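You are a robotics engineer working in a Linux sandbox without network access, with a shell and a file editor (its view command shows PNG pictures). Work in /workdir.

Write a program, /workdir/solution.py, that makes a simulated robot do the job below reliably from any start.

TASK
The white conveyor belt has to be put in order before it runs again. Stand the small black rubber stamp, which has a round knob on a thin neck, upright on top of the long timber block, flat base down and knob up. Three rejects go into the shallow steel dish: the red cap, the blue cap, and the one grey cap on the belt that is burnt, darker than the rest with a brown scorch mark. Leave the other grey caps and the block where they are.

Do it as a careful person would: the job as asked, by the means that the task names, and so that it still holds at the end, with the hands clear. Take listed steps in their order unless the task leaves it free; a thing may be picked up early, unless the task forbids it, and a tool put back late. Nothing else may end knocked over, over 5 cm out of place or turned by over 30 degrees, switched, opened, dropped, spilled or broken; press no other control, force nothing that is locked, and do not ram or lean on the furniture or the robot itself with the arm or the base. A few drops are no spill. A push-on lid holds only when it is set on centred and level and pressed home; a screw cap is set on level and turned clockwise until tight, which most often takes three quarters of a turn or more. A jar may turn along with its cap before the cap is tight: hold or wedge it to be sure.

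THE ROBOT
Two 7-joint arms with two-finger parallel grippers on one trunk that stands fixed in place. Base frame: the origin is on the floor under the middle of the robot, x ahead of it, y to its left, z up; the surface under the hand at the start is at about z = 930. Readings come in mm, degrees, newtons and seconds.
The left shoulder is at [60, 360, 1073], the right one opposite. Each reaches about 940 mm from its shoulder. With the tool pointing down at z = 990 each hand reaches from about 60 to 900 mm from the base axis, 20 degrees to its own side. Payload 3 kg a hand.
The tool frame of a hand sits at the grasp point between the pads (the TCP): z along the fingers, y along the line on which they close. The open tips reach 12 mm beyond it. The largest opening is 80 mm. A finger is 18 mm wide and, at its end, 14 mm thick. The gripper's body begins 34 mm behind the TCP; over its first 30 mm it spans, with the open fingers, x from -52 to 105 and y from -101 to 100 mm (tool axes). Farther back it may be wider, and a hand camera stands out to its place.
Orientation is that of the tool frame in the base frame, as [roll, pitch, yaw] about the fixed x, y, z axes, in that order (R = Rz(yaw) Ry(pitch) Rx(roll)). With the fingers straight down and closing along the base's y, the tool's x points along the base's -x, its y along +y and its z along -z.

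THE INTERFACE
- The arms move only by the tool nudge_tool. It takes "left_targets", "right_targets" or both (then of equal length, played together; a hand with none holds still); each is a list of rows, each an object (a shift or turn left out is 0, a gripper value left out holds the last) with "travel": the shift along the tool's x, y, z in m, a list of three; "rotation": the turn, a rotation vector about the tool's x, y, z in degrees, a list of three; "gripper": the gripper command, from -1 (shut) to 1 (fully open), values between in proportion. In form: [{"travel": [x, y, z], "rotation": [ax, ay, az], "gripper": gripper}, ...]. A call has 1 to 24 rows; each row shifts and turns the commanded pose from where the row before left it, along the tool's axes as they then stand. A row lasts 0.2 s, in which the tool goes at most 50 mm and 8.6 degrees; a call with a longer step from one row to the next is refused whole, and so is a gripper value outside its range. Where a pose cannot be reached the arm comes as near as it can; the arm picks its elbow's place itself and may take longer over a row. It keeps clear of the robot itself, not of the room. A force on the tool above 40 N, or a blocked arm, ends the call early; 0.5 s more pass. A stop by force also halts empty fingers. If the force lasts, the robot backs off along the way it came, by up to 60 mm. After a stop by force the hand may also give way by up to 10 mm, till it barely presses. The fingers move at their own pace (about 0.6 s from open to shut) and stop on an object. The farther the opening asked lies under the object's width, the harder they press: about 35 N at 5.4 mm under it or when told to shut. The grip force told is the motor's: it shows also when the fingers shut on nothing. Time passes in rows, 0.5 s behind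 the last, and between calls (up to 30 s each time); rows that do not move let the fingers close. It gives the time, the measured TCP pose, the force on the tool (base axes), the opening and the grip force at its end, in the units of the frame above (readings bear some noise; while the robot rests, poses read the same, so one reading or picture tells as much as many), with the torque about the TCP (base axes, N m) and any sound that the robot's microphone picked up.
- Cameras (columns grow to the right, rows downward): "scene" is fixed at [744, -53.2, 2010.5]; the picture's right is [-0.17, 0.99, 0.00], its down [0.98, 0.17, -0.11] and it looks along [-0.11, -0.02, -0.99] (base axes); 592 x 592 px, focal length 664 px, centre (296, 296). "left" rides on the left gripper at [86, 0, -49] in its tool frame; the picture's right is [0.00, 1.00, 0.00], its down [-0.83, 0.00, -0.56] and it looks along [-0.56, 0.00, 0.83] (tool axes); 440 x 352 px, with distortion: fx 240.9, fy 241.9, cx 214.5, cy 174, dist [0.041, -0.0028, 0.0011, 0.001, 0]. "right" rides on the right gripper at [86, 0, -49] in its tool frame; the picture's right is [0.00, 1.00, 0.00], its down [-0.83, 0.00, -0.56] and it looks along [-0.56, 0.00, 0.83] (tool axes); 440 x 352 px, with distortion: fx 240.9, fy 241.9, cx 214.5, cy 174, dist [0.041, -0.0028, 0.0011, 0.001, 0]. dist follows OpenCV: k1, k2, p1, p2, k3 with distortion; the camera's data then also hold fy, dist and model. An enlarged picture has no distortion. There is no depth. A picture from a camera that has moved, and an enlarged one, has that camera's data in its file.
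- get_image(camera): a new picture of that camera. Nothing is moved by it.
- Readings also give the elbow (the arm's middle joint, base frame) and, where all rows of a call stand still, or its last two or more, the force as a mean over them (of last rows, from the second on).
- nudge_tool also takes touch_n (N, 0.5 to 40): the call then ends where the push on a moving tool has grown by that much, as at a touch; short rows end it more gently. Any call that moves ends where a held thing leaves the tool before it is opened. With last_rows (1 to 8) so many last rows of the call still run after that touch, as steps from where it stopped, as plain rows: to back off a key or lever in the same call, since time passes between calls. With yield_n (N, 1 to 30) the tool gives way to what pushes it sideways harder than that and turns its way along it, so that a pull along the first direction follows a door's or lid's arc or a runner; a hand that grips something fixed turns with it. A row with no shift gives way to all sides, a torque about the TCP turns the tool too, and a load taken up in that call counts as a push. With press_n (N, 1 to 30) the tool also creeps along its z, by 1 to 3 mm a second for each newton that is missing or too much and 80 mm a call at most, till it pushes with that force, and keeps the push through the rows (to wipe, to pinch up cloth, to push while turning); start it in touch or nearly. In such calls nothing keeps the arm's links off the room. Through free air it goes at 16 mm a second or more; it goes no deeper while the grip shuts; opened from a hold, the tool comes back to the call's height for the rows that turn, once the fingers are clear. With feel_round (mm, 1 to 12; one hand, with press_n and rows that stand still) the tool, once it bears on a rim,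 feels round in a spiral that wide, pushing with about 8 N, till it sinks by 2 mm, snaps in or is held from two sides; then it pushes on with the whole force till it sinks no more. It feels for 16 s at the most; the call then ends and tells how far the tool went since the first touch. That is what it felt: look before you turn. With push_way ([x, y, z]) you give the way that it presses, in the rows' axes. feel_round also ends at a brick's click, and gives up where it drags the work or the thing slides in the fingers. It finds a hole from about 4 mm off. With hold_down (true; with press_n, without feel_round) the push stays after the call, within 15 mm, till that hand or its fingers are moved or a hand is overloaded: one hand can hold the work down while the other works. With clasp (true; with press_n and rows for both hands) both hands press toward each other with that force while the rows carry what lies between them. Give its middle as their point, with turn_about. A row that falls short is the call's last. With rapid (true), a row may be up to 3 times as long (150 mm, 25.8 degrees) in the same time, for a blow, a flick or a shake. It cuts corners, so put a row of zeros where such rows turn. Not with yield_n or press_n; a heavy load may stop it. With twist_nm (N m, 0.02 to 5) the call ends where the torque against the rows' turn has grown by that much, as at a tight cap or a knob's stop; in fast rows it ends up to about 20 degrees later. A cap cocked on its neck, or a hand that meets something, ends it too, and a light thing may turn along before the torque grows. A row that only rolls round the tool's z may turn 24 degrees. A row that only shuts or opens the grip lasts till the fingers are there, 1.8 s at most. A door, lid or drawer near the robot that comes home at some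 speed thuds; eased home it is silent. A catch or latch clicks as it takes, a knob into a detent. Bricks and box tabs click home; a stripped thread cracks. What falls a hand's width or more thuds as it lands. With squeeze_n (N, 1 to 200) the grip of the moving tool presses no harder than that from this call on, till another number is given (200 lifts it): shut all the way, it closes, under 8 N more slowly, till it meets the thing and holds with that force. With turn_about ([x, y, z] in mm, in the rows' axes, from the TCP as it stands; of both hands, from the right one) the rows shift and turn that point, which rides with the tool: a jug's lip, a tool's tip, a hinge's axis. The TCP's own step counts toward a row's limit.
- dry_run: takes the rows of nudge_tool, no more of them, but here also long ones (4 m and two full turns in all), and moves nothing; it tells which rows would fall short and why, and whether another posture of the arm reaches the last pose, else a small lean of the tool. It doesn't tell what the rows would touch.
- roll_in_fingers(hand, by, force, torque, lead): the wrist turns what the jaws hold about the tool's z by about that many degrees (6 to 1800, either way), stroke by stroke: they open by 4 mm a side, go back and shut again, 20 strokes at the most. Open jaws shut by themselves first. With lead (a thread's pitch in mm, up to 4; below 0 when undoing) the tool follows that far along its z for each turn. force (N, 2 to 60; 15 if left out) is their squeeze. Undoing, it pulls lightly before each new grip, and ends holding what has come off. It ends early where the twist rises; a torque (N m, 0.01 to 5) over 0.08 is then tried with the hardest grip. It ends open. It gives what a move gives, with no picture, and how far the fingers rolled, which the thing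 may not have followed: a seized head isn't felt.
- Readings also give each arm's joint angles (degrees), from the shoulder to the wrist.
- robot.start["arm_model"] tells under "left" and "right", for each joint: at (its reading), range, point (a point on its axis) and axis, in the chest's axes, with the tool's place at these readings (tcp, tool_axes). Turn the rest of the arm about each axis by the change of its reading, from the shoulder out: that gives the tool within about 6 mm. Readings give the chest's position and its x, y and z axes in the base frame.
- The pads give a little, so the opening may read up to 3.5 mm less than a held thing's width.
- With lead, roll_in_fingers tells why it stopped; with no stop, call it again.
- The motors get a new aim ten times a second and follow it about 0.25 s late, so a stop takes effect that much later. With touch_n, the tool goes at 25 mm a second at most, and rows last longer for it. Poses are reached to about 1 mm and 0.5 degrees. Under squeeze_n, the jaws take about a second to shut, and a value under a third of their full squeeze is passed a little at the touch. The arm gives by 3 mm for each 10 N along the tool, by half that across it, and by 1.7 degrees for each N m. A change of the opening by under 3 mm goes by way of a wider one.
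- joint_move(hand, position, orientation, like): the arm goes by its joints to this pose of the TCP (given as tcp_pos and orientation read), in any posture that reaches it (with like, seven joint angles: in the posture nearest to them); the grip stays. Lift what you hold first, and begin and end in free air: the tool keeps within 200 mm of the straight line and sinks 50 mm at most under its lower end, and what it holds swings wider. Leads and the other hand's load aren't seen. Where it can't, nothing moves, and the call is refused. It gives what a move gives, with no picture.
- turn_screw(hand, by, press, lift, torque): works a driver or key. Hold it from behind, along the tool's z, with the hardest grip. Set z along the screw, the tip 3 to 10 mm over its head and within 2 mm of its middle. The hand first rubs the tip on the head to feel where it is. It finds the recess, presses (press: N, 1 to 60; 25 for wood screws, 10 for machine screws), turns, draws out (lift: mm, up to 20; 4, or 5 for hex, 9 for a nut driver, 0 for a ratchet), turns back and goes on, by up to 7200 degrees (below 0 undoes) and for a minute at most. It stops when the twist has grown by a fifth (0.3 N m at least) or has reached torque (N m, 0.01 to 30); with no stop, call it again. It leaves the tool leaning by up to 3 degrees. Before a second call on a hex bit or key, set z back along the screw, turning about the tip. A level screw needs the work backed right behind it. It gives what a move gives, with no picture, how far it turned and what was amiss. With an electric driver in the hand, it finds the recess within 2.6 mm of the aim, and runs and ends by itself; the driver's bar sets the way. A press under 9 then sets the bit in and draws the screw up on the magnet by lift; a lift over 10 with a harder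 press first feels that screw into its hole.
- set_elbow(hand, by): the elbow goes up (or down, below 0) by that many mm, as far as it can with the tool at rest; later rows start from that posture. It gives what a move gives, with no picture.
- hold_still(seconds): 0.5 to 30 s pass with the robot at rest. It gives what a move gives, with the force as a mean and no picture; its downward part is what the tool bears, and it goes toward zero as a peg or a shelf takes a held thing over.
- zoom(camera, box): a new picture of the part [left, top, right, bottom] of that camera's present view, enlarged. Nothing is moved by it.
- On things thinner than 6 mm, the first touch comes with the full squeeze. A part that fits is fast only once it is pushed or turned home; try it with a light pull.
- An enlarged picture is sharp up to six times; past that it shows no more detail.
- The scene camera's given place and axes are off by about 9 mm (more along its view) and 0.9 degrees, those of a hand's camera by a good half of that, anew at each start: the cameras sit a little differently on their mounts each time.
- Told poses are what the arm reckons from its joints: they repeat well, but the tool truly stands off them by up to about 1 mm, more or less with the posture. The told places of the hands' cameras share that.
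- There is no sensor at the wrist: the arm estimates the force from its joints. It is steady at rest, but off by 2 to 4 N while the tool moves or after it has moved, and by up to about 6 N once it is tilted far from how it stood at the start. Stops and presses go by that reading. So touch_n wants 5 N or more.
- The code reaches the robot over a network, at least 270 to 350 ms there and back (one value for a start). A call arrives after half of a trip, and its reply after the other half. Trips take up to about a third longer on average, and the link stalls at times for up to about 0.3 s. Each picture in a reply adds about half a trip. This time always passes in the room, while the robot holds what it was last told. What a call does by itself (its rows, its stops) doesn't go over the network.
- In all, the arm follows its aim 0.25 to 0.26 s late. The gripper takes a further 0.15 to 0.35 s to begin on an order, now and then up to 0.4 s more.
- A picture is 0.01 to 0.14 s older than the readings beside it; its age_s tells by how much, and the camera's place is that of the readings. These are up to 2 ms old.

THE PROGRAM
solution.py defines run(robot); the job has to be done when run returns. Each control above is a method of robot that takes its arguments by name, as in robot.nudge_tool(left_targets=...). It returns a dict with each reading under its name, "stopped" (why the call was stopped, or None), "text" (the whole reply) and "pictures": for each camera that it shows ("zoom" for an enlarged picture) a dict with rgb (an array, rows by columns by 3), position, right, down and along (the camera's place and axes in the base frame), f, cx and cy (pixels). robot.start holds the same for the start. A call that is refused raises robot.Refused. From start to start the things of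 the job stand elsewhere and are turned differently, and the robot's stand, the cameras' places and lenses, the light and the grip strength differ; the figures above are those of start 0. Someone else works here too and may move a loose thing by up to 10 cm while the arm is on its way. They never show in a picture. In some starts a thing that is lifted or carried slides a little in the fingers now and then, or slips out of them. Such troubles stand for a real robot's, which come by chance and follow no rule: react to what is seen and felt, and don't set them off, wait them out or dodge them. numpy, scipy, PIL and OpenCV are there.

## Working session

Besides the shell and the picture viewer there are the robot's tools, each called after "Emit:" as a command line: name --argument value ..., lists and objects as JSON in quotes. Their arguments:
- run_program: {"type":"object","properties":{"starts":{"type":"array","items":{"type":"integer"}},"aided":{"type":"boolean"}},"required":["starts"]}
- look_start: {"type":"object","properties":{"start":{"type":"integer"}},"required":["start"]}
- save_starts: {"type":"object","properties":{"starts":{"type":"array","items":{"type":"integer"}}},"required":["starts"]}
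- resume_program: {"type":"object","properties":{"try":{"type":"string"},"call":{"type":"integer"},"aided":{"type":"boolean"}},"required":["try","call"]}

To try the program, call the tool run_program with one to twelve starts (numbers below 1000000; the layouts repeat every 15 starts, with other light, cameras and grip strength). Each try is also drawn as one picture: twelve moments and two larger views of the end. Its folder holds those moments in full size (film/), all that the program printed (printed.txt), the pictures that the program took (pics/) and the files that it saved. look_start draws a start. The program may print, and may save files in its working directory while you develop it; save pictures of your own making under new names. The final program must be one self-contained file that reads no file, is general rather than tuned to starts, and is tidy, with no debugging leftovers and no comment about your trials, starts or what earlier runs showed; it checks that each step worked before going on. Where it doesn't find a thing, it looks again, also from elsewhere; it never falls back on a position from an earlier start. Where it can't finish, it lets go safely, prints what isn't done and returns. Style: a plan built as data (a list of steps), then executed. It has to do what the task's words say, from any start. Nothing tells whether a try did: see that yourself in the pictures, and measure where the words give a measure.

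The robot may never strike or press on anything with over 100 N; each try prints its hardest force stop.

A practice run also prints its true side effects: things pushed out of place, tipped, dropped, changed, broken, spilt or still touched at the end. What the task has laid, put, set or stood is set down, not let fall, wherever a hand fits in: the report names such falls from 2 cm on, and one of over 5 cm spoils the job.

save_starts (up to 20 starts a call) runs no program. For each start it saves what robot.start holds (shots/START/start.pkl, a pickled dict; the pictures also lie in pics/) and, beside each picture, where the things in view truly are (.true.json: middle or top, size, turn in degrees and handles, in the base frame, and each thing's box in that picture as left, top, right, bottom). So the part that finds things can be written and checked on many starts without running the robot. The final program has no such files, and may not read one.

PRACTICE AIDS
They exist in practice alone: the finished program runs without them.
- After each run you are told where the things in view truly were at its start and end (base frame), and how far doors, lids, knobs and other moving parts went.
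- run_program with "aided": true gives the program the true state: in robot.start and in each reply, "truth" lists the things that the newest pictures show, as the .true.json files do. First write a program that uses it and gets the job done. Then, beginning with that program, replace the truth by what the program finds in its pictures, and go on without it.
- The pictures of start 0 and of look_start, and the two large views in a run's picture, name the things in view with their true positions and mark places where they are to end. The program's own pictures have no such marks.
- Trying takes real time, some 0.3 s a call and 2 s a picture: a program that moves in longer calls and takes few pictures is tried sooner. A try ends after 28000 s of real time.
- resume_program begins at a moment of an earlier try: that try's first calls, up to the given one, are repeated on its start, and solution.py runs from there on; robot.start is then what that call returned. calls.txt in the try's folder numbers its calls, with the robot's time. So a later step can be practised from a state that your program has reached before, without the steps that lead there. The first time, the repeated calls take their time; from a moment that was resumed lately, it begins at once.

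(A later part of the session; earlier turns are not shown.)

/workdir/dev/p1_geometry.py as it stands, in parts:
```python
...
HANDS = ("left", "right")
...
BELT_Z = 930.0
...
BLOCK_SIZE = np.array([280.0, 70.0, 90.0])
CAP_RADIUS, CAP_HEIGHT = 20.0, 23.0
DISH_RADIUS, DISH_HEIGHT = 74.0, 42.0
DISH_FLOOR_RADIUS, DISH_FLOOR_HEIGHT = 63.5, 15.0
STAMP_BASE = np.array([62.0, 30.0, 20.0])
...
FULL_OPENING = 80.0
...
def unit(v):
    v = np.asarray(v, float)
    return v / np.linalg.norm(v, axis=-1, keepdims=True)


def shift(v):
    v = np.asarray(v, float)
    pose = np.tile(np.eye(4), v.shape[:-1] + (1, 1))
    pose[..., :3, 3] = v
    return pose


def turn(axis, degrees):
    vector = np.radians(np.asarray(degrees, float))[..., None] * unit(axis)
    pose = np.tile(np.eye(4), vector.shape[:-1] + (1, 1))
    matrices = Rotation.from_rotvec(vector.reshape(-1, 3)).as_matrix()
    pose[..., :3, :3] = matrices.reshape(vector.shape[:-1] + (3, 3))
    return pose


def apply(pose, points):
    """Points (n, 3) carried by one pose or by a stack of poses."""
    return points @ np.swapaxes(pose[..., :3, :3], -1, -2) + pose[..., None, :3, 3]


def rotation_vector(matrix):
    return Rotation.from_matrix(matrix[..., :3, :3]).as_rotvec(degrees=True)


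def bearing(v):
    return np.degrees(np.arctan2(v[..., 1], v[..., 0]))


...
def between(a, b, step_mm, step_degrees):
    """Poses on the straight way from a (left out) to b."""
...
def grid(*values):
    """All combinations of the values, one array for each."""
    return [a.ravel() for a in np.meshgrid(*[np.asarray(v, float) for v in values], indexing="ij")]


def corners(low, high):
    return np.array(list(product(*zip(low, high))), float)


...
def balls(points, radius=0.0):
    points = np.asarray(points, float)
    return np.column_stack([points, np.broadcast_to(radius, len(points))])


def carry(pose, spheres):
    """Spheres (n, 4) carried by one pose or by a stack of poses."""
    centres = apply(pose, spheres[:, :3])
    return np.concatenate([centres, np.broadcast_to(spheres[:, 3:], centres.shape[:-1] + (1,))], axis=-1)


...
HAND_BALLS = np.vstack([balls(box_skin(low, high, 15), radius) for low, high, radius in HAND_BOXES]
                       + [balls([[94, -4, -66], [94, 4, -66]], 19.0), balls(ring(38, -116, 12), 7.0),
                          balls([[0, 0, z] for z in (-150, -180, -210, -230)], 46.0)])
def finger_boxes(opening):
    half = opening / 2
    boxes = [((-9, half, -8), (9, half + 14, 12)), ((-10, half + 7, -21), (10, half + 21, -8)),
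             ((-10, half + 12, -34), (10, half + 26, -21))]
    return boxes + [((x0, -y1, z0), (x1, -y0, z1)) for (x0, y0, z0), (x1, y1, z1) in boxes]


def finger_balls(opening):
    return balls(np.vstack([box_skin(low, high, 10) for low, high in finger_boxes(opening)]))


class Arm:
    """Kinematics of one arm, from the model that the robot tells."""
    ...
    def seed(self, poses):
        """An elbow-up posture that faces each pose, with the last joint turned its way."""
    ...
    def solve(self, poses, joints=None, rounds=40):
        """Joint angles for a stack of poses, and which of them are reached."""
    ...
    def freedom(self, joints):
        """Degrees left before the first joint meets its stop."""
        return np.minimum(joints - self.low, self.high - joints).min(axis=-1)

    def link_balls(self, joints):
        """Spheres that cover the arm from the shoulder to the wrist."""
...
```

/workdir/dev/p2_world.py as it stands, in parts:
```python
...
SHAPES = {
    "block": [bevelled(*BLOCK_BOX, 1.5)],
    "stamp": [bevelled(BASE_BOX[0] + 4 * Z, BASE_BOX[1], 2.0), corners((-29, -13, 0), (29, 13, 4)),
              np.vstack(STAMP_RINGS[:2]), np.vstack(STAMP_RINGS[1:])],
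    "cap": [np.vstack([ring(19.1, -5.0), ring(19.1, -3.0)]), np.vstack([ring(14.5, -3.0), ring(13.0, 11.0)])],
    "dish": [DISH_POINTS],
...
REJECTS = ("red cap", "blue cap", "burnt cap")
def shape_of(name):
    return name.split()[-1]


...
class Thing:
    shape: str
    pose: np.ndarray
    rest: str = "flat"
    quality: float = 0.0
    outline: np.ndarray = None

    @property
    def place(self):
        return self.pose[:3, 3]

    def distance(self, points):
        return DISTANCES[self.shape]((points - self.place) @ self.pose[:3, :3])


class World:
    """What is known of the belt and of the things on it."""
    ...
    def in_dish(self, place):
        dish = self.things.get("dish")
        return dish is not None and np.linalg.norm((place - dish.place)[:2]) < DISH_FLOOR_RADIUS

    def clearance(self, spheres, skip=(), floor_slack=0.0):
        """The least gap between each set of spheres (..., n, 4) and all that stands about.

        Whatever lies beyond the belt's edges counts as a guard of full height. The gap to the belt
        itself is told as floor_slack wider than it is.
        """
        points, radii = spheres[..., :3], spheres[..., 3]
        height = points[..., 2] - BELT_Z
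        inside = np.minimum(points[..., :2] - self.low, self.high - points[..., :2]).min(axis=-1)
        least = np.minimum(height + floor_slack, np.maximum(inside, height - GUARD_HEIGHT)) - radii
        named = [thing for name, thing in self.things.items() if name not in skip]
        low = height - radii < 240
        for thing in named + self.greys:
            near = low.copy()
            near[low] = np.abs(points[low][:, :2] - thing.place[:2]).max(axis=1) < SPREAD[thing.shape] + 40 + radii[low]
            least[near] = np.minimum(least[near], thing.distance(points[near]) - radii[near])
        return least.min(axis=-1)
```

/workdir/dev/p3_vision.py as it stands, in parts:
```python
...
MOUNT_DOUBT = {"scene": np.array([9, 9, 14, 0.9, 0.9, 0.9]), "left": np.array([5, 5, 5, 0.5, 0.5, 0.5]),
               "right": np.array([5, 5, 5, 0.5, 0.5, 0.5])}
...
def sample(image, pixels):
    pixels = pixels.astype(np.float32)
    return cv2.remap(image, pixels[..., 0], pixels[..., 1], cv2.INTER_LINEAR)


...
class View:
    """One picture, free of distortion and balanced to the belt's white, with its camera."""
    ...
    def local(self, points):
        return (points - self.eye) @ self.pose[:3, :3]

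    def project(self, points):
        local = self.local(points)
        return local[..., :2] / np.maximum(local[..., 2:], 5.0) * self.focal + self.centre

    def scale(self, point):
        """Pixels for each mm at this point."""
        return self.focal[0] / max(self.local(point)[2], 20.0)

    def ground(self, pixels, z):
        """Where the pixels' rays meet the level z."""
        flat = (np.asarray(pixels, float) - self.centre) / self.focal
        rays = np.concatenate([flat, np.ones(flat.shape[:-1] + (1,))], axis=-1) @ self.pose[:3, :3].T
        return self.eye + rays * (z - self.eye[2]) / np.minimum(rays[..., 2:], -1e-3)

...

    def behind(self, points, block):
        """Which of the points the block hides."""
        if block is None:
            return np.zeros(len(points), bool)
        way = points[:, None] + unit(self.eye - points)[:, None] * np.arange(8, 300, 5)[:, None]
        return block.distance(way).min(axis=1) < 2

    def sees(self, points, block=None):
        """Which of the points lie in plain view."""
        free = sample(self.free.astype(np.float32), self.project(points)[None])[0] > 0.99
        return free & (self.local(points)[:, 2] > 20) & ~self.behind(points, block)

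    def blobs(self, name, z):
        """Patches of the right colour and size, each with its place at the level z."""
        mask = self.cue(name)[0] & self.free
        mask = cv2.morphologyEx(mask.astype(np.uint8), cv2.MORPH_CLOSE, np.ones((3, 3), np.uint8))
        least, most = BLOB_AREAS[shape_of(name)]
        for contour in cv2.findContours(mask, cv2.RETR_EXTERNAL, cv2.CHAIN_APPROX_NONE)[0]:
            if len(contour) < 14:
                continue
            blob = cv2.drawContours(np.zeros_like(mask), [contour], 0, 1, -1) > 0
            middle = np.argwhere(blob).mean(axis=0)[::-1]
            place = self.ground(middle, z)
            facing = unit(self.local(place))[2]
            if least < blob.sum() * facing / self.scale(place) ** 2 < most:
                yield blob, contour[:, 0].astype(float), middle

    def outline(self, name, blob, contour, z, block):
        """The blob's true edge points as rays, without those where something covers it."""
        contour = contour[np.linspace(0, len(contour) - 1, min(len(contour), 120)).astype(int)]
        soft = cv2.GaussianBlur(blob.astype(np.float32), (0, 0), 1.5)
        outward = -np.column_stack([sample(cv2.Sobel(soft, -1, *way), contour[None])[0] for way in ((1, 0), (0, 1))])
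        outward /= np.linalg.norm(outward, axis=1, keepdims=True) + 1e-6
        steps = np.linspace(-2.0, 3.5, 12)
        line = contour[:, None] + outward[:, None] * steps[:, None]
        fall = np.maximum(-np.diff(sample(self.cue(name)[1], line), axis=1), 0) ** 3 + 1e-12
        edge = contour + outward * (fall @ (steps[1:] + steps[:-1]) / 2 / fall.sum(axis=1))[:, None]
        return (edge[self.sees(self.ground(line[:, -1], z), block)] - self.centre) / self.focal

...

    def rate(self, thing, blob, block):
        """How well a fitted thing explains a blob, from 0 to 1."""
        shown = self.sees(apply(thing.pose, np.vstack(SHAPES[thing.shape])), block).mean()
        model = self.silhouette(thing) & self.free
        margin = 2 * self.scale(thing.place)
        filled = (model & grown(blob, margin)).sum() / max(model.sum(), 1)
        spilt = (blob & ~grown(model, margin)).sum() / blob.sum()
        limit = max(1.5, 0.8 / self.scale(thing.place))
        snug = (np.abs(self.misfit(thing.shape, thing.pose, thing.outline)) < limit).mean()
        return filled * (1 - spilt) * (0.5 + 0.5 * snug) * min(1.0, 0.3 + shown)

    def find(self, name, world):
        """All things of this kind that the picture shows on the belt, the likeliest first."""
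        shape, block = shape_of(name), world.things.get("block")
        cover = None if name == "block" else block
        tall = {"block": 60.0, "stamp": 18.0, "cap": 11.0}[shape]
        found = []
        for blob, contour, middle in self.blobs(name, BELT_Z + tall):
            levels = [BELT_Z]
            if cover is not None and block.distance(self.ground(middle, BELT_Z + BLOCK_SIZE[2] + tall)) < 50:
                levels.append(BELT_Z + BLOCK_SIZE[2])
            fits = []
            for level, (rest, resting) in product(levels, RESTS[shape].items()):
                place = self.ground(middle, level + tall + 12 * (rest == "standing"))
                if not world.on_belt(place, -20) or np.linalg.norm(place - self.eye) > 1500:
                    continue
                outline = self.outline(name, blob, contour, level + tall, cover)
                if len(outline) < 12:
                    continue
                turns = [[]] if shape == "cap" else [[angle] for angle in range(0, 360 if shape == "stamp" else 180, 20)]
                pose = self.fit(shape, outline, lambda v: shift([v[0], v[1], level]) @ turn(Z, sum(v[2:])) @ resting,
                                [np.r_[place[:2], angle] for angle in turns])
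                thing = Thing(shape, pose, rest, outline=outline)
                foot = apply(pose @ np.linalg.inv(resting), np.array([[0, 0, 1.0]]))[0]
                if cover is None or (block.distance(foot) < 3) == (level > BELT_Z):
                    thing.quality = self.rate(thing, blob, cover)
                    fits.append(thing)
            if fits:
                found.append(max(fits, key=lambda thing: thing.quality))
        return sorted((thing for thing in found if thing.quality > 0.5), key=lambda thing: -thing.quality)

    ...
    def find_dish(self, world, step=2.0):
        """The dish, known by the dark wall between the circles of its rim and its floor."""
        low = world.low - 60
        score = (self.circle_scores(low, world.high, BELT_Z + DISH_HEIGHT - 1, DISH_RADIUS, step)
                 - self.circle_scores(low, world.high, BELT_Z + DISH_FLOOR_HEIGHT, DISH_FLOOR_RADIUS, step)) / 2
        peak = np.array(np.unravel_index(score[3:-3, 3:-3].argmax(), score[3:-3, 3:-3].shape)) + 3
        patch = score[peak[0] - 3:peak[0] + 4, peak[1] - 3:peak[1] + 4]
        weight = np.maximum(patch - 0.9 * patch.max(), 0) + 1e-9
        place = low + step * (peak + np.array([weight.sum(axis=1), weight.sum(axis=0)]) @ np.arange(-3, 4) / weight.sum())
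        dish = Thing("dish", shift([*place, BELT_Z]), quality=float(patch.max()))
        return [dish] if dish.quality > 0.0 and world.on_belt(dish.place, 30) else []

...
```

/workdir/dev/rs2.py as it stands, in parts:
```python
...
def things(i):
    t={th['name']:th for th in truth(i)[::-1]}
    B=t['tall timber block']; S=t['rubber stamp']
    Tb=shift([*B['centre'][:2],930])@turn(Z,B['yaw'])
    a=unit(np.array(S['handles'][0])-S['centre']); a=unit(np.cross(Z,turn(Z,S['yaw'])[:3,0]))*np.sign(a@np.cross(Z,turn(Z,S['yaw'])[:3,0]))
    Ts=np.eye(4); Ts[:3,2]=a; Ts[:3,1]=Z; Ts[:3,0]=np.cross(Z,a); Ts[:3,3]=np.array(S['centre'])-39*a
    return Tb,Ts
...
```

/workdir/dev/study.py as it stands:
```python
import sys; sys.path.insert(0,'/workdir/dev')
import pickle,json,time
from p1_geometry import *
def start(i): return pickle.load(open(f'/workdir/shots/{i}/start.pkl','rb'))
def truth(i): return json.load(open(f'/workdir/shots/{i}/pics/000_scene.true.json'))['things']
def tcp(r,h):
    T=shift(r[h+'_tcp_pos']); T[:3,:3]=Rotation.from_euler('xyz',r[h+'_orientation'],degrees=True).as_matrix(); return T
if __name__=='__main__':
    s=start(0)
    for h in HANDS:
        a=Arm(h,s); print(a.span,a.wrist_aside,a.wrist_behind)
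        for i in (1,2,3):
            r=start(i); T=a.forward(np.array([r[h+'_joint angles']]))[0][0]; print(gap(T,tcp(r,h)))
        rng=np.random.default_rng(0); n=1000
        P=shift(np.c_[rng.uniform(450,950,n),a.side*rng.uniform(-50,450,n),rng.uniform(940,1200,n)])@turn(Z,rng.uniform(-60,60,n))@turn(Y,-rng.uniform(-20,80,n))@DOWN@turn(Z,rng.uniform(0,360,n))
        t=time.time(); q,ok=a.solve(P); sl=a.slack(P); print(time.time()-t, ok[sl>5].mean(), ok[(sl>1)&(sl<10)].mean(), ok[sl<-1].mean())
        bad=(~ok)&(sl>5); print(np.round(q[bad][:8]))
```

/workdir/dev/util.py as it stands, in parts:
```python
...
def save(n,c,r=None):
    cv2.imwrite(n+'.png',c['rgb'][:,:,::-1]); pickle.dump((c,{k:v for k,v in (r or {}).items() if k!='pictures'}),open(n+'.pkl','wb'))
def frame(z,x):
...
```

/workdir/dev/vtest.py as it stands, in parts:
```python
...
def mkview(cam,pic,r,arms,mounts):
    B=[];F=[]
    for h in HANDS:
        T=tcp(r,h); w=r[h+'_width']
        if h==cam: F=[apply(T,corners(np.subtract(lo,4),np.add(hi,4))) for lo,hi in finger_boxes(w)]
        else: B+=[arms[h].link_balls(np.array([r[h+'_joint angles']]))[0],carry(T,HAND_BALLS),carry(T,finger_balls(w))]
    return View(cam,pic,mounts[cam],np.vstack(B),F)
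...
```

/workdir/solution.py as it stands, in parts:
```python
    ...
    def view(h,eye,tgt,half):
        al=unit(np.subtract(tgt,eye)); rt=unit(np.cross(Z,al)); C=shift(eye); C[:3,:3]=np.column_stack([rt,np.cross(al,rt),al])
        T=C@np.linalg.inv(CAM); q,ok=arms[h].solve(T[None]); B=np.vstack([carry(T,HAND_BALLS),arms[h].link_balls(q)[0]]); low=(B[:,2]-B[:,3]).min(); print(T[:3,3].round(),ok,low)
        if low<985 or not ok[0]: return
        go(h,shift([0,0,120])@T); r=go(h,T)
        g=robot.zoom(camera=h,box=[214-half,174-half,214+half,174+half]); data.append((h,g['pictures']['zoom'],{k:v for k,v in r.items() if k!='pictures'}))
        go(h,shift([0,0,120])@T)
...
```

View /tmp/d.png

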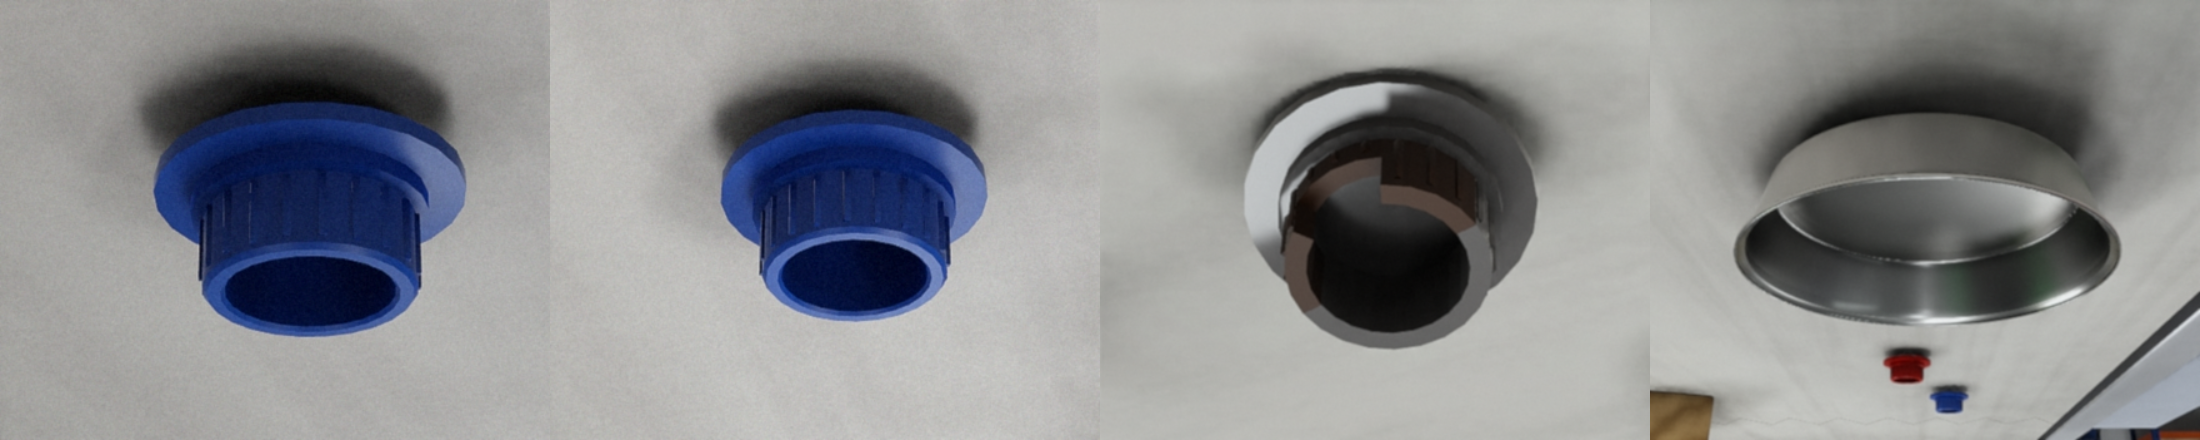

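```bash
cd /workdir/dev; cat > p4_rig.py <<'EOF'
from p3_vision import *


# ---------------------------------------------------------------- the robot's controls

FREE_PACE, CARRY_PACE, FINE_PACE = (45.0, 8.0), (28.0, 6.0), (1.5, 2.0)
ROWS_A_CALL = 24


class Mishap(Exception):
    """Something went otherwise than planned, so that it is time to look and plan again."""


class Rig:
    """The robot's controls, in terms of poses."""

    def __init__(self, robot):
        self.robot, self.reading = robot, robot.start
        self.arms = {hand: Arm(hand, robot.start) for hand in HANDS}
        self.mounts = {camera: np.zeros(6) for camera in MOUNT_DOUBT}
        self.frames = {camera: np.shape(picture["rgb"])[1::-1] for camera, picture in robot.start["pictures"].items()}

    def pose(self, hand):
        pose = shift(self.reading[hand + "_tcp_pos"])
        pose[:3, :3] = Rotation.from_euler("xyz", self.reading[hand + "_orientation"], degrees=True).as_matrix()
        return pose

    def joints(self, hand):
        return np.array(self.reading[hand + "_joint angles"])

    def opening(self, hand):
        return self.reading[hand + "_width"]

    def rows(self, hand, poses):
        chain = np.concatenate([self.pose(hand)[None], poses])
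        return [{"travel": (step[:3, 3] / 1000).tolist(), "rotation": rotation_vector(step).tolist()}
                for step in np.linalg.inv(chain[:-1]) @ chain[1:]]

    def nudge(self, hand, rows, **options):
        self.reading = self.robot.nudge_tool(**{hand + "_targets": rows}, **options)
        return self.reading["stopped"]

    def reaches(self, hand, poses):
        """Whether the arm can go straight from pose to pose."""
        try:
            return "fall short" not in self.robot.dry_run(**{hand + "_targets": self.rows(hand, poses)})["text"]
        except self.robot.Refused:
            return False

    def feel(self, hand, goal, pace, **options):
        """Go straight toward the goal, and tell what stopped the hand, if anything did."""
        rows = self.rows(hand, between(self.pose(hand), goal, *pace))
        for first in range(0, len(rows), ROWS_A_CALL):
            if self.nudge(hand, rows[first:first + ROWS_A_CALL], **options):
                break
        return self.reading["stopped"]

    def glide(self, hand, goal, pace=FREE_PACE, **options):
        """Go straight to the goal."""
        stopped = self.feel(hand, goal, pace, **options)
        distance, angle = gap(self.pose(hand), goal)
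        if stopped or distance > 12 or angle > 6:
            raise Mishap(f"the {hand} hand ended {distance:.0f} mm from its aim ({stopped or 'out of reach'})")

    def swing(self, hand, goal, joints):
        """Go by the joints, through free air, to the goal in the given posture."""
        angles = Rotation.from_matrix(goal[:3, :3]).as_euler("xyz", degrees=True)
        try:
            self.reading = self.robot.joint_move(hand=hand, position=goal[:3, 3].tolist(),
                                                 orientation=angles.tolist(), like=joints.tolist())
        except self.robot.Refused:
            return False
        if self.reading["stopped"]:
            raise Mishap(f"the {hand} arm was stopped ({self.reading['stopped']})")
        return True

    def grip(self, hand, opening, **options):
        """Send the fingers to an opening, and tell where they end."""
        self.nudge(hand, [{"gripper": 2 * opening / FULL_OPENING - 1}, {}, {}], **options)
        return self.opening(hand)

    def look(self, camera, box=None):
        if box is None:
            picture = self.robot.get_image(camera=camera)["pictures"][camera]
        else:
            picture = self.robot.zoom(camera=camera, box=box)["pictures"]["zoom"]
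        spheres, fingers = [], []
        for hand in HANDS:
            pose, opening = self.pose(hand), self.opening(hand)
            if hand == camera:
                fingers = [apply(pose, corners(np.subtract(low, 4), np.add(high, 4)))
                           for low, high in finger_boxes(opening)]
            else:
                spheres += [self.arms[hand].link_balls(self.joints(hand)[None])[0],
                            carry(pose, HAND_BALLS), carry(pose, finger_balls(opening))]
        return View(camera, picture, self.mounts[camera], np.vstack(spheres), fingers)

    def enlarge(self, view, place, field):
        """An enlarged picture, field mm high, of a place that the camera's present view shows."""
        frame = np.array(self.frames[view.camera])
        size = frame * np.clip(field * view.scale(place) / frame[1], 1 / 6, 1)
        corner = np.clip(view.project(place) - size / 2, 0, frame - size)
        return self.look(view.camera, np.r_[corner, corner + size].astype(int).tolist())
EOF
cat > p5_plan.py <<'EOF'
from p4_rig import *


# ---------------------------------------------------------------- planning

HOVER, LIFT, FLOOR_GAP, PAD_END = 70.0, 30.0, 2.5, 12.0
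OPENINGS = {"stamp": 44.0, "cap": 56.0}
RELEASE_OPENINGS = {"stamp": 44.0, "cap": 48.0}
HANDY_SPOT = np.array([570.0, 0.0])
CAMERA_ON_TOOL = shift([86, 0, -49]) @ turn(Y, -34.2) @ turn(Z, 90)


def lack(value, least, plenty):
    """A cost: none from plenty on, 1 at least, and endless under that."""
    return np.where(value < least, np.inf, (np.maximum(plenty - value, 0) / (plenty - least)) ** 2)


def hand_pose(place, heading, lean):
    """A hand that points down, its camera toward the heading and its fingers leant that way."""
    return shift(place) @ turn(Z, heading) @ turn(Y, -np.asarray(lean, float)) @ turn(Y, 180)


def backed(poses, distance=HOVER):
    return poses @ shift(-distance * Z)


def lifted(poses, height=LIFT):
    return shift(height * Z) @ poses


def skin_balls(shape):
    return balls(np.vstack(SHAPES[shape]))


@dataclass
class Move:
    """How one hand takes a thing and where it lets go of it."""
    hand: str
    goal: str
    grasp: np.ndarray
    release: np.ndarray
    cost: float


class Planner:
    def __init__(self, arms, world):
        self.arms, self.world = arms, world

    def strain(self, hand, poses, costs, opening, held=None):
        """Add to the costs how tight each pose is for the hand and the arm; also gives the postures."""
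        arm, clearance = self.arms[hand], self.world.clearance
        joints = np.zeros((len(poses), 7))
        slack = np.min([arm.slack(stage) for stage in (poses, backed(poses), lifted(poses))], axis=0)
        costs = costs + 2 * lack(slack, 3, 40)
        fingers = finger_balls(opening)
        tests = (lambda at: 3 * lack(clearance(carry(at, fingers), [held], floor_slack=30), 1.5, 14),
                 lambda at: 3 * lack(clearance(carry(at, HAND_BALLS), [held]), 3, 22),
                 lambda at: lack(clearance(carry(backed(at, HOVER / 2), np.vstack([HAND_BALLS, fingers])), [held]), 3, 10))
        for test in tests:
            alive = np.isfinite(costs)
            if alive.any():
                costs[alive] += test(poses[alive])
        alive = np.isfinite(costs)
        if alive.any():
            joints[alive], reached = arm.solve(poses[alive])
            costs[alive] += (np.where(reached, 0, np.inf) + lack(arm.freedom(joints[alive]), 6, 30)
                             + lack(clearance(arm.link_balls(joints[alive])[:, 3:]), 5, 40))
        return costs, joints

    def grasps(self, thing):
        """Tool poses that take hold of a thing, their costs, and a label that is alike for like holds."""
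        if thing.shape == "stamp":
            spin, lean, flip = grid(np.arange(0, 360, 5), np.arange(-18, 79, 6), [0, 180])
            poses = thing.pose @ shift(KNOB_HEIGHT * Z) @ turn(Z, spin) @ turn(Y, 90 + lean) @ turn(Z, flip)
            costs, labels = 2 * poses[:, 2, 1] ** 2 + lack(-poses[:, 2, 2], 0.15, 0.5), lean + flip
        else:
            heading, labels = grid(np.arange(0, 360, 12), np.arange(-42, 43, 7))
            poses, costs = hand_pose(np.tile(thing.place, (len(heading), 1)), heading, labels), (labels / 30) ** 2
        tips = apply(poses, corners((-9, -OPENINGS[thing.shape] / 2 - 14, PAD_END), (9, OPENINGS[thing.shape] / 2 + 14, PAD_END)))
        rise = np.maximum(thing.floor + FLOOR_GAP - tips[..., 2].min(axis=1), 0)
        upward = poses[:, 2, :3] * [1, 0, 1]
        offset = upward * (rise / np.maximum((upward ** 2).sum(axis=1), 1e-3))[:, None]
        return poses @ shift(offset), costs + 2 * lack(PAD_END + offset[:, 2], 3, 9), labels

    def rests(self, name, goal):
        """Poses in which the thing may be left at the goal, and their costs."""
        world, thing = self.world, self.world.things[name]
        if goal == "block":
            along, yaw = grid([-70, -35, 0, 35, 70], np.arange(0, 360, 10))
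            poses = world.things["block"].pose @ shift(np.outer(along, X) + BLOCK_SIZE[2] * Z) @ turn(Z, yaw)
            return poses, (along / 100) ** 2 + 1.5 * np.sin(np.radians(yaw)) ** 2
        resting = shift(-thing.place * [1, 1, 0] - thing.floor * Z) @ thing.pose
        if goal == "dish":
            angle, yaw = grid(np.arange(0, 360, 30), np.arange(0, 360, 30))
            places = world.things["dish"].place + 31 * turn(Z, angle)[:, :3, 0] + DISH_FLOOR_HEIGHT * Z
            inside = [cap.place[:2] for other, cap in world.things.items()
                      if other in REJECTS and other != name and world.in_dish(cap.place)]
            apart = np.linalg.norm(places[:, None, :2] - np.reshape(inside, (-1, 2)), axis=-1)
            costs = (((apart - 54) / 10) ** 2 + 5 * (apart < 2 * CAP_RADIUS)).sum(axis=1)
            return shift(places) @ turn(Z, yaw) @ resting, costs
        x, y, yaw = grid(np.arange(-100, 151, 50), np.arange(-200, 201, 50), np.arange(0, 360, 30))
        places = np.column_stack([HANDY_SPOT + np.column_stack([x, y]), np.full(len(x), BELT_Z)])
        room = world.clearance(balls(places + 20 * Z)[:, None], [name], floor_slack=999)
        costs = (x / 150) ** 2 + (y / 150) ** 2 + 4 * lack(room, 60, 140)
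        costs[costs > np.sort(costs)[120]] = np.inf
        return shift(places) @ turn(Z, yaw) @ resting, costs

    def release(self, name, goal, hand, hold, joints):
        """The best tool pose for letting go at the goal, and its cost, with the thing held at hold."""
        rests, costs = self.rests(name, goal)
        poses = rests @ np.linalg.inv(hold)
        costs, postures = self.strain(hand, poses, costs, RELEASE_OPENINGS[shape_of(name)], name)
        costs += (np.abs(postures - joints).max(axis=1) / 150) ** 2
        return poses[costs.argmin()], costs.min()

    def move(self, name, goal):
        """The best way to bring a thing to the goal in one go, or None."""
        thing = self.world.things[name]
        poses, costs, labels = self.grasps(thing)
        options = []
        for hand in HANDS:
            totals, joints = self.strain(hand, poses, costs, OPENINGS[thing.shape], name)
            bests = [np.where(labels == label, totals, np.inf).argmin() for label in np.unique(labels)]
            options += [(totals[best], hand, poses[best], joints[best]) for best in set(bests)]
        best = Move(None, goal, None, None, np.inf)
        for cost, hand, grasp, joints in sorted(options, key=lambda option: option[0]):
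            if cost < best.cost:
                release, more = self.release(name, goal, hand, np.linalg.inv(grasp) @ thing.pose, joints)
                if cost + more < best.cost:
                    best = Move(hand, goal, grasp, release, cost + more)
        return best if best.hand else None

    def raised(self, hand, pose, height):
        """The pose lifted to at least this height, and drawn in as far as the arm's length asks."""
        arm, rise = self.arms[hand], height - pose[2, 3]
        if rise <= 0:
            return pose
        inward = unit((arm.shoulder - pose[:3, 3]) * [1, 1, 0])
        options = shift(np.outer(np.arange(0, 400, 5), inward) + rise * Z) @ pose
        return options[np.argmax(arm.slack(options) > min(20, arm.slack(pose)))]

    def route(self, hand, start, goal, spheres, skip):
        """The lowest clear way of straight legs from start to goal, or None."""
        wanted = min(20, self.world.clearance(carry(np.array([start, goal]), spheres), skip).min() - 1)
        for height in np.arange(min(start[2, 3], goal[2, 3]), BELT_Z + 400, 25):
            stops = [start, self.raised(hand, start, height), self.raised(hand, goal, height), goal]
            legs = [(a, b) for a, b in zip(stops, stops[1:]) if a is not b]
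            way = np.concatenate([between(a, b, 15, 6) for a, b in legs])
            if self.world.clearance(carry(way, spheres), skip).min() > wanted:
                return np.array([b for _, b in legs])
        return None

    def viewpoints(self, place, distance):
        """Hands and poses from which the hand's camera sees a place, the best first, each from another side."""
        far, pitch, heading = grid(distance * np.array([1, 1.3, 1.7]), [15, 30, 45, 55], np.arange(0, 360, 20))
        aim = hand_pose(np.tile(place, (len(far), 1)), heading, 34.2 - pitch * np.array([[1], [-1]]))
        poses = aim @ shift(-CAMERA_ON_TOOL[:3, 3] - far[:, None] * CAMERA_ON_TOOL[:3, 2])
        return poses
EOF
```

```text
(no output)
```

```bash
cd /workdir/dev; python3 - <<'EOF'
s=open('p5_plan.py').read()
a=s.index("    def viewpoints")
s=s[:a]+'''    def viewpoints(self, place, distance):
        """Hands and poses from which a hand's camera sees a place, each from another side, the best first."""
        far, slant, heading = grid(distance * np.array([1, 1.3, 1.7]), [10, 25, 40, 55], np.arange(0, 360, 15))
        poses = (hand_pose(np.tile(place, (len(far), 1)), heading, slant - CAMERA_SLANT)
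                 @ shift(-CAMERA_PLACE - np.outer(far, turn(Y, -CAMERA_SLANT)[:3, 2])))
        room = self.world.clearance(carry(poses, np.vstack([HAND_BALLS, finger_balls(FULL_OPENING)])))
        costs = (slant / 35) ** 2 + 2 * (far / distance - 1) + lack(room, 30, 60)
        costs[self.world.hidden(place, apply(poses, CAMERA_PLACE[None])[:, 0], 15)] += 10
        totals = np.array([self.strain(hand, poses, costs, FULL_OPENING)[0] for hand in HANDS])
        while np.isfinite(totals.min()):
            hand, best = np.unravel_index(totals.argmin(), totals.shape)
            yield HANDS[hand], poses[best]
            totals[:, np.cos(np.radians(heading - heading[best])) > 0.4] = np.inf
'''
s=s.replace("CAMERA_ON_TOOL = shift([86, 0, -49]) @ turn(Y, -34.2) @ turn(Z, 90)","CAMERA_PLACE, CAMERA_SLANT = np.array([86.0, 0.0, -49.0]), 34.2")
s=s.replace('"""A hand that points down, its camera toward the heading and its fingers leant that way."""','"""A hand that points down and leans toward the heading, which is also the way that its camera looks."""')
open('p5_plan.py','w').write(s)

s=open('p2_world.py').read()
s=s.replace('''    rest: str = "flat"
''','''    rest: str = "flat"
    floor: float = BELT_Z
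''')
s=s.replace('''    def clearance(self''','''    def hidden(self, points, eyes, margin=2.0):
        """Whether the block stands between each point and its eye."""
        points, eyes = np.broadcast_arrays(points, eyes)
        if "block" not in self.things:
            return np.zeros(len(points), bool)
        way = points[:, None] + unit(eyes - points)[:, None] * np.arange(4 * margin, 300, 5)[:, None]
        return self.things["block"].distance(way).min(axis=1) < margin

    def clearance(self''')
open('p2_world.py','w').write(s)

s=open('p3_vision.py').read()
a=s.index("    def behind"); b=s.index("    def blobs")
s=s[:a]+'''    def sees(self, points, world=None):
        """Which of the points lie in plain view; given the world, those behind its block do not."""
        free = (sample(self.free.astype(np.float32), self.project(points)[None])[0] > 0.99) & (self.local(points)[:, 2] > 20)
        return free if world is None else free & ~world.hidden(points, self.eye)

'''+s[b:]
s=s.replace("def outline(self, name, blob, contour, z, block)","def outline(self, name, blob, contour, z, cover)").replace("self.ground(line[:, -1], z), block)","self.ground(line[:, -1], z), cover)")
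s=s.replace("def rate(self, thing, blob, block)","def rate(self, thing, blob, cover)").replace("np.vstack(SHAPES[thing.shape])), block)","np.vstack(SHAPES[thing.shape])), cover)")
s=s.replace('cover = None if name == "block" else block','cover = None if name == "block" or block is None else world')
s=s.replace("Thing(shape, pose, rest, outline=outline)","Thing(shape, pose, rest, level, outline=outline)")
s=s.replace('''            fits = []
''','''            if shape == "cap" and world.in_dish(self.ground(middle, BELT_Z + DISH_FLOOR_HEIGHT + tall)):
                levels = [BELT_Z + DISH_FLOOR_HEIGHT]
            fits = []
''')
s=s.replace("(block.distance(foot) < 3) == (level > BELT_Z)","(block.distance(foot) < 3) == (level == BLOCK_TOP)").replace("levels.append(BELT_Z + BLOCK_SIZE[2])","levels.append(BLOCK_TOP)").replace("BELT_Z + BLOCK_SIZE[2] + tall","BLOCK_TOP + tall").replace("BELT_Z + DISH_FLOOR_HEIGHT","DISH_FLOOR")
s=s.replace("dish.quality > 0.0","dish.quality > 0.25")
open('p3_vision.py','w').write(s)

s=open('p1_geometry.py').read()
s=s.replace("DISH_FLOOR_RADIUS, DISH_FLOOR_HEIGHT = 63.5, 15.0","DISH_FLOOR_RADIUS, DISH_FLOOR = 63.5, BELT_Z + 15.0").replace("CAP_RADIUS, CAP_HEIGHT","BLOCK_TOP = BELT_Z + BLOCK_SIZE[2]\nCAP_RADIUS, CAP_HEIGHT")
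open('p1_geometry.py','w').write(s)
s=open('p5_plan.py').read()
s=s.replace("DISH_FLOOR_HEIGHT * Z","(DISH_FLOOR - BELT_Z) * Z")
open('p5_plan.py','w').write(s)
EOF
cat > ptest.py <<'EOF'
from study import *
from p5_plan import *
from rake_study import things as bs
def true_world(i):
    t=truth(i); W=World(); Tb,Ts=bs(i)
    W.things['block']=Thing('block',Tb); W.things['stamp']=Thing('stamp',Ts,'lying')
    s=start(i); p=s['pictures']['scene']; rgb=np.asarray(p['rgb']).astype(float)
    for x in t:
        c=np.array(x['centre'])
        if x['name']=='steel parts dish': W.things['dish']=Thing('dish',shift([c[0],c[1],930]))
        elif x['name']=='burnt cap': W.things['burnt cap']=Thing('cap',shift([c[0],c[1],941.3]))
        elif x['name']=='moulded cap':
            th=Thing('cap',shift([c[0],c[1],941.3]))
            if x['tilt']==0 and c[2]<945: W.things['blue cap' if 'red cap' in W.things else 'red cap']=th
            else: W.greys.append(th)
    b=W.things['burnt cap'].place[:2]
    W.low,W.high=b+[-392,-525],b+[508,790]
    return W
def desc(T): return '%s tilt %.0f'%(np.round(T[:3,3]),np.degrees(np.arccos(-T[2,2])))+' camz %.2f roll %.0f'%(T[2,0],np.degrees(np.arcsin(T[2,1])))
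if __name__=='__main__':
  for i in map(int,sys.argv[1:]):
    try: W=true_world(i)
    except KeyError as e: print(i,'missing',e); continue
    P=Planner({h:Arm(h,start(i)) for h in HANDS},W)
    for name,goal in (('stamp','block'),('red cap','dish'),('blue cap','dish'),('burnt cap','dish')):
        if name not in W.things or goal not in W.things: print(i,name,'not in truth'); continue
        for k in range(3):
            t0=time.time(); m=P.move(name,goal) or P.move(name,'belt')
            if m is None: print(i,name,'NO PLAN %.1fs'%(time.time()-t0)); break
            print(i,name,m.hand,m.goal,'cost %.1f'%m.cost,desc(m.grasp),'->',desc(m.release),'%.1fs'%(time.time()-t0),flush=True)
            th=W.things[name]; th.pose=m.release@np.linalg.inv(m.grasp)@th.pose
            if m.goal==goal: break
EOF
(python3 ptest.py 0 1 2 3 4 5 6 7 > /tmp/a.txt 2>&1 &  python3 ptest.py 8 9 10 11 12 13 14 > /tmp/b.txt 2>&1; wait); cat /tmp/a.txt /tmp/b.txt
```

```text
0 stamp left block cost 0.8 [765. 153. 945.] tilt 6 camz -0.10 roll 0 -> [ 785.   34. 1083.] tilt 84 camz 0.99 roll 0 0.9s
0 red cap right dish cost 0.5 [ 697. -118.  944.] tilt 0 camz -0.00 roll 0 -> [ 503. -367.  960.] tilt 0 camz -0.00 roll 0 0.7s
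0 blue cap right dish cost 1.4 [548. 214. 946.] tilt 7 camz 0.12 roll 0 -> [ 457. -394.  961.] tilt 7 camz 0.12 roll 0 0.9s
0 burnt cap right dish cost 0.7 [ 717. -283.  944.] tilt 0 camz -0.00 roll 0 -> [ 456. -340.  960.] tilt 0 camz -0.00 roll 0 0.5s
1 stamp NO PLAN 0.0s
1 red cap right dish cost 1.6 [796.  -9. 946.] tilt 14 camz 0.24 roll 0 -> [ 749. -200.  961.] tilt 14 camz 0.24 roll 0 0.5s
1 blue cap right dish cost 1.3 [707.  72. 946.] tilt 7 camz 0.12 roll 0 -> [ 702. -227.  961.] tilt 7 camz 0.12 roll 0 0.6s
1 burnt cap right dish cost 3.2 [ 867. -233.  946.] tilt 14 camz 0.24 roll 0 -> [ 703. -173.  961.] tilt 14 camz 0.24 roll 0 0.3s
2 stamp right block cost 6.5 [ 881. -146.  953.] tilt 15 camz 0.00 roll -15 -> [ 788.  -51. 1083.] tilt 90 camz 1.00 roll 0 0.1s
2 red cap right dish cost 2.0 [640. -77. 944.] tilt 0 camz -0.00 roll 0 -> [ 527. -472.  960.] tilt 0 camz -0.00 roll 0 0.5s
2 blue cap right dish cost 5.4 [636. 217. 946.] tilt 14 camz -0.24 roll 0 -> [ 469. -457.  961.] tilt 14 camz -0.24 roll 0 0.6s
/workdir/dev/ptest.py:19: RuntimeWarning: invalid value encountered in arccos
  def desc(T): return '%s tilt %.0f'%(np.round(T[:3,3]),np.degrees(np.arccos(-T[2,2])))+' camz %.2f roll %.0f'%(T[2,0],np.degrees(np.arcsin(T[2,1])))
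2 burnt cap right dish cost 36.9 [ 817. -283.  944.] tilt nan camz -0.00 roll 0 -> [ 527. -473.  960.] tilt nan camz -0.00 roll 0 0.4s
3 stamp right block cost 0.5 [737. -47. 947.] tilt 18 camz -0.31 roll 0 -> [ 841.   10. 1083.] tilt 72 camz 0.95 roll 0 1.2s
3 red cap right dish cost 1.0 [ 567. -153.  946.] tilt 7 camz -0.12 roll 0 -> [ 541. -337.  961.] tilt 7 camz -0.12 roll -0 0.9s
3 blue cap right dish cost 1.1 [475. 155. 944.] tilt 0 camz -0.00 roll 0 -> [ 494. -364.  960.] tilt 0 camz -0.00 roll -0 0.8s
3 burnt cap right dish cost 0.6 [ 717. -283.  944.] tilt 0 camz -0.00 roll 0 -> [ 494. -310.  960.] tilt 0 camz -0.00 roll 0 0.5s
4 stamp right block cost 6.7 [ 575. -123.  953.] tilt 15 camz 0.00 roll 15 -> [ 649.  -17. 1083.] tilt 90 camz 1.00 roll 0 0.3s
4 red cap right dish cost 2.8 [627. -95. 946.] tilt 14 camz -0.24 roll 0 -> [ 627. -475.  961.] tilt 14 camz -0.24 roll 0 0.6s
4 blue cap left belt cost 1.4 [704. 245. 944.] tilt 0 camz -0.00 roll 0 -> [620. 150. 944.] tilt 0 camz -0.00 roll 0 1.2s
4 blue cap right dish cost 1.6 [620. 150. 946.] tilt 7 camz 0.12 roll 0 -> [ 600. -428.  961.] tilt 7 camz 0.12 roll 0 0.8s
4 burnt cap right dish cost 2.4 [ 867. -233.  946.] tilt 14 camz 0.24 roll 0 -> [ 654. -428.  961.] tilt 14 camz 0.24 roll 0 0.5s
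5 stamp NO PLAN 0.0s
5 red cap right dish cost 0.9 [612. -87. 944.] tilt 0 camz -0.00 roll 0 -> [ 598. -342.  960.] tilt 0 camz -0.00 roll -0 0.8s
5 blue cap right dish cost 1.0 [573.  50. 946.] tilt 7 camz 0.12 roll 0 -> [ 571. -388.  961.] tilt 7 camz 0.12 roll -0 0.7s
5 burnt cap right dish cost 1.1 [ 817. -283.  946.] tilt 7 camz 0.12 roll 0 -> [ 625. -388.  961.] tilt 7 camz 0.12 roll 0 0.4s
6 stamp left block cost 0.8 [691.  85. 947.] tilt 24 camz -0.41 roll 0 -> [ 666.  -36. 1083.] tilt 66 camz 0.91 roll 0 0.7s
6 red cap right dish cost 0.6 [ 730. -175.  946.] tilt 7 camz -0.12 roll 0 -> [ 787. -472.  961.] tilt 7 camz -0.12 roll 0 0.6s
6 blue cap left belt cost 4.5 [928. 191. 947.] tilt 35 camz 0.57 roll 0 -> [670. 150. 947.] tilt 35 camz 0.57 roll 0 0.4s
6 blue cap right dish cost 1.6 [670. 150. 946.] tilt 7 camz 0.12 roll 0 -> [ 760. -518.  961.] tilt 7 camz 0.12 roll 0 0.7s
6 burnt cap right dish cost 4.9 [ 917. -283.  947.] tilt 21 camz -0.36 roll 0 -> [ 733. -472.  962.] tilt 21 camz -0.36 roll 0 0.2s
7 stamp left block cost 0.8 [799. 283. 947.] tilt 24 camz -0.41 roll 0 -> [ 903.  226. 1083.] tilt 66 camz 0.91 roll 0 0.5s
7 red cap right dish cost 1.0 [605. 103. 944.] tilt 0 camz -0.00 roll 0 -> [ 655. -346.  960.] tilt 0 camz -0.00 roll -0 0.8s
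7 blue cap right dish cost 1.8 [685. 144. 946.] tilt 7 camz 0.12 roll 0 -> [ 682. -392.  961.] tilt 7 camz 0.12 roll 0 0.6s
7 burnt cap right dish cost 2.4 [ 867. -233.  946.] tilt 14 camz 0.24 roll 0 -> [ 709. -345.  961.] tilt 14 camz 0.24 roll 0 0.5s
8 stamp left block cost 1.4 [625. 265. 949.] tilt 13 camz -0.21 roll 5 -> [ 743.  232. 1083.] tilt 78 camz 0.98 roll -0 0.5s
8 red cap right dish cost 1.0 [ 630. -107.  946.] tilt 7 camz -0.12 roll 0 -> [ 690. -326.  961.] tilt 7 camz -0.12 roll 0 0.8s
8 blue cap NO PLAN 0.1s
8 burnt cap right dish cost 1.5 [ 867. -233.  946.] tilt 14 camz 0.24 roll 0 -> [ 717. -372.  961.] tilt 14 camz 0.24 roll 0 0.3s
9 stamp left block cost 2.1 [872. 270. 954.] tilt 37 camz 0.58 roll -10 -> [ 836.  142. 1083.] tilt 54 camz -0.81 roll -0 0.7s
9 red cap right dish cost 0.5 [ 704. -105.  944.] tilt 0 camz -0.00 roll 0 -> [ 569. -214.  960.] tilt 0 camz -0.00 roll 0 0.7s
/workdir/dev/ptest.py:19: RuntimeWarning: invalid value encountered in arccos
  def desc(T): return '%s tilt %.0f'%(np.round(T[:3,3]),np.degrees(np.arccos(-T[2,2])))+' camz %.2f roll %.0f'%(T[2,0],np.degrees(np.arcsin(T[2,1])))
9 blue cap right dish cost 1.4 [533. 150. 944.] tilt nan camz -0.00 roll 0 -> [ 511. -230.  959.] tilt nan camz -0.00 roll 0 0.9s
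9 burnt cap right dish cost 3.0 [ 817. -183.  946.] tilt 7 camz -0.12 roll 0 -> [ 558. -257.  961.] tilt 7 camz -0.12 roll -0 0.5s
10 stamp NO PLAN 0.0s
10 red cap right dish cost 0.5 [630.  96. 944.] tilt 0 camz -0.00 roll 0 -> [ 652. -222.  960.] tilt 0 camz -0.00 roll 0 0.7s
10 blue cap left dish cost 2.0 [603. 350. 944.] tilt 0 camz -0.00 roll 0 -> [ 606. -195.  960.] tilt 0 camz -0.00 roll -0 0.4s
10 burnt cap right dish cost 1.0 [ 817. -233.  944.] tilt 0 camz -0.00 roll 0 -> [ 606. -249.  960.] tilt 0 camz -0.00 roll 0 0.4s
11 stamp left block cost 1.2 [810.  79. 949.] tilt 13 camz -0.21 roll 5 -> [ 822.  -37. 1083.] tilt 78 camz 0.98 roll 0 0.6s
11 red cap left dish cost 1.1 [697.  49. 946.] tilt 7 camz -0.12 roll 0 -> [553. -95. 961.] tilt 7 camz -0.12 roll 0 0.7s
11 blue cap left dish cost 2.9 [503.  76. 946.] tilt 7 camz -0.12 roll 0 -> [507. -68. 961.] tilt 7 camz -0.12 roll 0 0.6s
11 burnt cap right dish cost 0.7 [ 817. -183.  946.] tilt 7 camz -0.12 roll 0 -> [554. -41. 961.] tilt 7 camz -0.12 roll 0 0.3s
12 stamp right block cost 1.1 [803. -55. 947.] tilt 18 camz -0.31 roll 0 -> [ 806.   69. 1083.] tilt 72 camz 0.95 roll 0 0.5s
12 red cap right dish cost 1.0 [ 494. -204.  944.] tilt 0 camz -0.00 roll 0 -> [ 496. -377.  960.] tilt 0 camz -0.00 roll -0 0.9s
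12 blue cap left belt cost 0.4 [740. 191. 946.] tilt 7 camz -0.12 roll 0 -> [570.  -0. 946.] tilt 7 camz -0.12 roll -0 0.7s
12 blue cap right dish cost 0.5 [570.  -0. 944.] tilt 0 camz -0.00 roll 0 -> [ 496. -431.  960.] tilt 0 camz -0.00 roll 0 0.8s
12 burnt cap right dish cost 1.2 [ 717. -283.  946.] tilt 7 camz -0.12 roll 0 -> [ 449. -404.  961.] tilt 7 camz -0.12 roll 0 0.7s
13 stamp NO PLAN 0.0s
13 red cap left dish cost 0.4 [654. -59. 944.] tilt 0 camz -0.00 roll 0 -> [ 545. -179.  960.] tilt 0 camz -0.00 roll 0 0.9s
13 blue cap left dish cost 0.5 [600. 198. 944.] tilt 0 camz -0.00 roll 0 -> [ 498. -152.  960.] tilt 0 camz -0.00 roll 0 1.0s
13 burnt cap right dish cost 1.9 [ 767. -133.  944.] tilt 0 camz -0.00 roll 0 -> [ 498. -206.  960.] tilt 0 camz -0.00 roll 0 0.4s
14 stamp left block cost 1.4 [845. 310. 949.] tilt 13 camz -0.21 roll 5 -> [ 832.  189. 1083.] tilt 78 camz 0.98 roll 0 0.8s
14 red cap right dish cost 1.5 [741.  68. 946.] tilt 14 camz -0.24 roll 0 -> [ 746. -298.  961.] tilt 14 camz -0.24 roll 0 0.4s
14 blue cap left belt cost 0.5 [796. 349. 944.] tilt 0 camz -0.00 roll 0 -> [670.   0. 944.] tilt 0 camz -0.00 roll 0 1.2s
14 blue cap right dish cost 0.9 [670.  -0. 944.] tilt 0 camz -0.00 roll 0 -> [ 746. -244.  960.] tilt 0 camz -0.00 roll 0 0.8s
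14 burnt cap right dish cost 5.7 [ 917. -233.  947.] tilt 21 camz 0.36 roll 0 -> [ 793. -271.  962.] tilt 21 camz 0.36 roll 0 0.2s
```

```bash
cd /workdir/dev; cat > /tmp/d.py <<'EOF'
import sys; sys.path.insert(0,'/workdir/dev')
from ptest import *
W=true_world(8); P=Planner({h:Arm(h,start(8)) for h in HANDS},W); th=W.things['blue cap']; B=W.things['block']
print(th.place,B.place,bearing(B.pose[:3,0]),B.distance(th.place[None]))
poses,costs,labels=P.grasps(th); arm=P.arms['left']
sl=np.min([arm.slack(s) for s in (poses,backed(poses),lifted(poses))],axis=0)
cf=W.clearance(carry(poses,finger_balls(56)),['blue cap'],30); cb=W.clearance(carry(poses,HAND_BALLS),['blue cap']); ch=W.clearance(carry(backed(poses,35),HAND_BALLS),['blue cap'])
sc=np.minimum(np.minimum(sl,cb),ch)
for k in np.argsort(-sc)[:8]: print(labels[k],np.round([bearing(-poses[k,:3,0]),arm.slack(poses[k]),sl[k],cf[k],cb[k],ch[k],costs[k]],1))
EOF
python3 /tmp/d.py
```

```text
[893.  180.  941.3] [726. 199. 930.] -123.00000000000001 [115.40612651]
-21.0 [168.   22.4  20.2  32.5  31.3  30.1   0.8]
-21.0 [156.   20.9  18.7  32.5  37.3  28.6   0.8]
-21.0 [180.   20.8  18.6  32.5  18.7  19.    0.8]
-28.0 [168.   41.7  40.3  32.5  18.   17.6   1.2]
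-28.0 [132.   25.2  23.5  32.5  20.7  16.    1.2]
-28.0 [144.   34.4  32.9  32.5  23.   15.9   1.2]
-28.0 [156.   39.9  38.5  32.5  23.9  15.4   1.2]
-21.0 [144.   16.5  14.2  32.5  37.1  29.1   0.8]
```

```bash
cd /workdir/dev; cat >> /tmp/d.py <<'EOF'
tot,j=P.strain('left',poses,costs,56,'blue cap'); print(np.sort(tot)[:5])
ks=np.argsort(-sc)[:8]; q,ok=arm.solve(poses[ks]); print(ok,np.round(q),arm.freedom(q),W.clearance(arm.link_balls(q)[:,3:])); print(arm.low,arm.high, np.round(arm.seed(poses[ks])))
EOF
python3 /tmp/d.py | tail -22
```

```text
-28.0 [144.   34.4  32.9  32.5  23.   15.9   1.2]
-28.0 [156.   39.9  38.5  32.5  23.9  15.4   1.2]
-21.0 [144.   16.5  14.2  32.5  37.1  29.1   0.8]
[1.35396194 1.58095407 1.7448928  1.92459083 2.47571746]
[ True  True  True  True False False  True False] [[  12.   57.   -0.   56.   -0.   47. -180.]
 [  11.   57.    2.   55.    4.   48. -195.]
 [  14.   57.   -2.   55.   -4.   48. -165.]
 [  12.   52.   -0.   66.   -0.   33. -180.]
 [ -16.   68.   52.   56.  -35.   49. -207.]
 [  -1.   56.   19.   62.   -3.   39. -207.]
 [  10.   53.    3.   65.    6.   35. -197.]
 [   6.   59.   10.   51.    1.   51. -207.]] [29.22580965 14.04539094 41.82628523 29.26510998  2.          2.
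 11.56298904  2.        ] [ 36.62632825  32.21939447  32.13909403  16.72085812 -20.15491911
   8.66724343  10.44327358  28.45693019]
[-164.  -99. -164.    6. -164.  -33. -209.] [164.  99. 164. 174. 164. 179. 119.] [[  12.   25.    0.   85.    0.   65. -180.]
 [  12.   25.    0.   85.    0.   65. -192.]
 [  12.   25.    0.   85.    0.   65. -168.]
 [  12.   25.    0.   85.    0.   65. -180.]
 [  12.   25.    0.   85.    0.   65. -216.]
 [  12.   25.    0.   85.    0.   65. -204.]
 [  12.   25.    0.   85.    0.   65. -192.]
 [  12.   25.    0.   85.    0.   65. -204.]]
```

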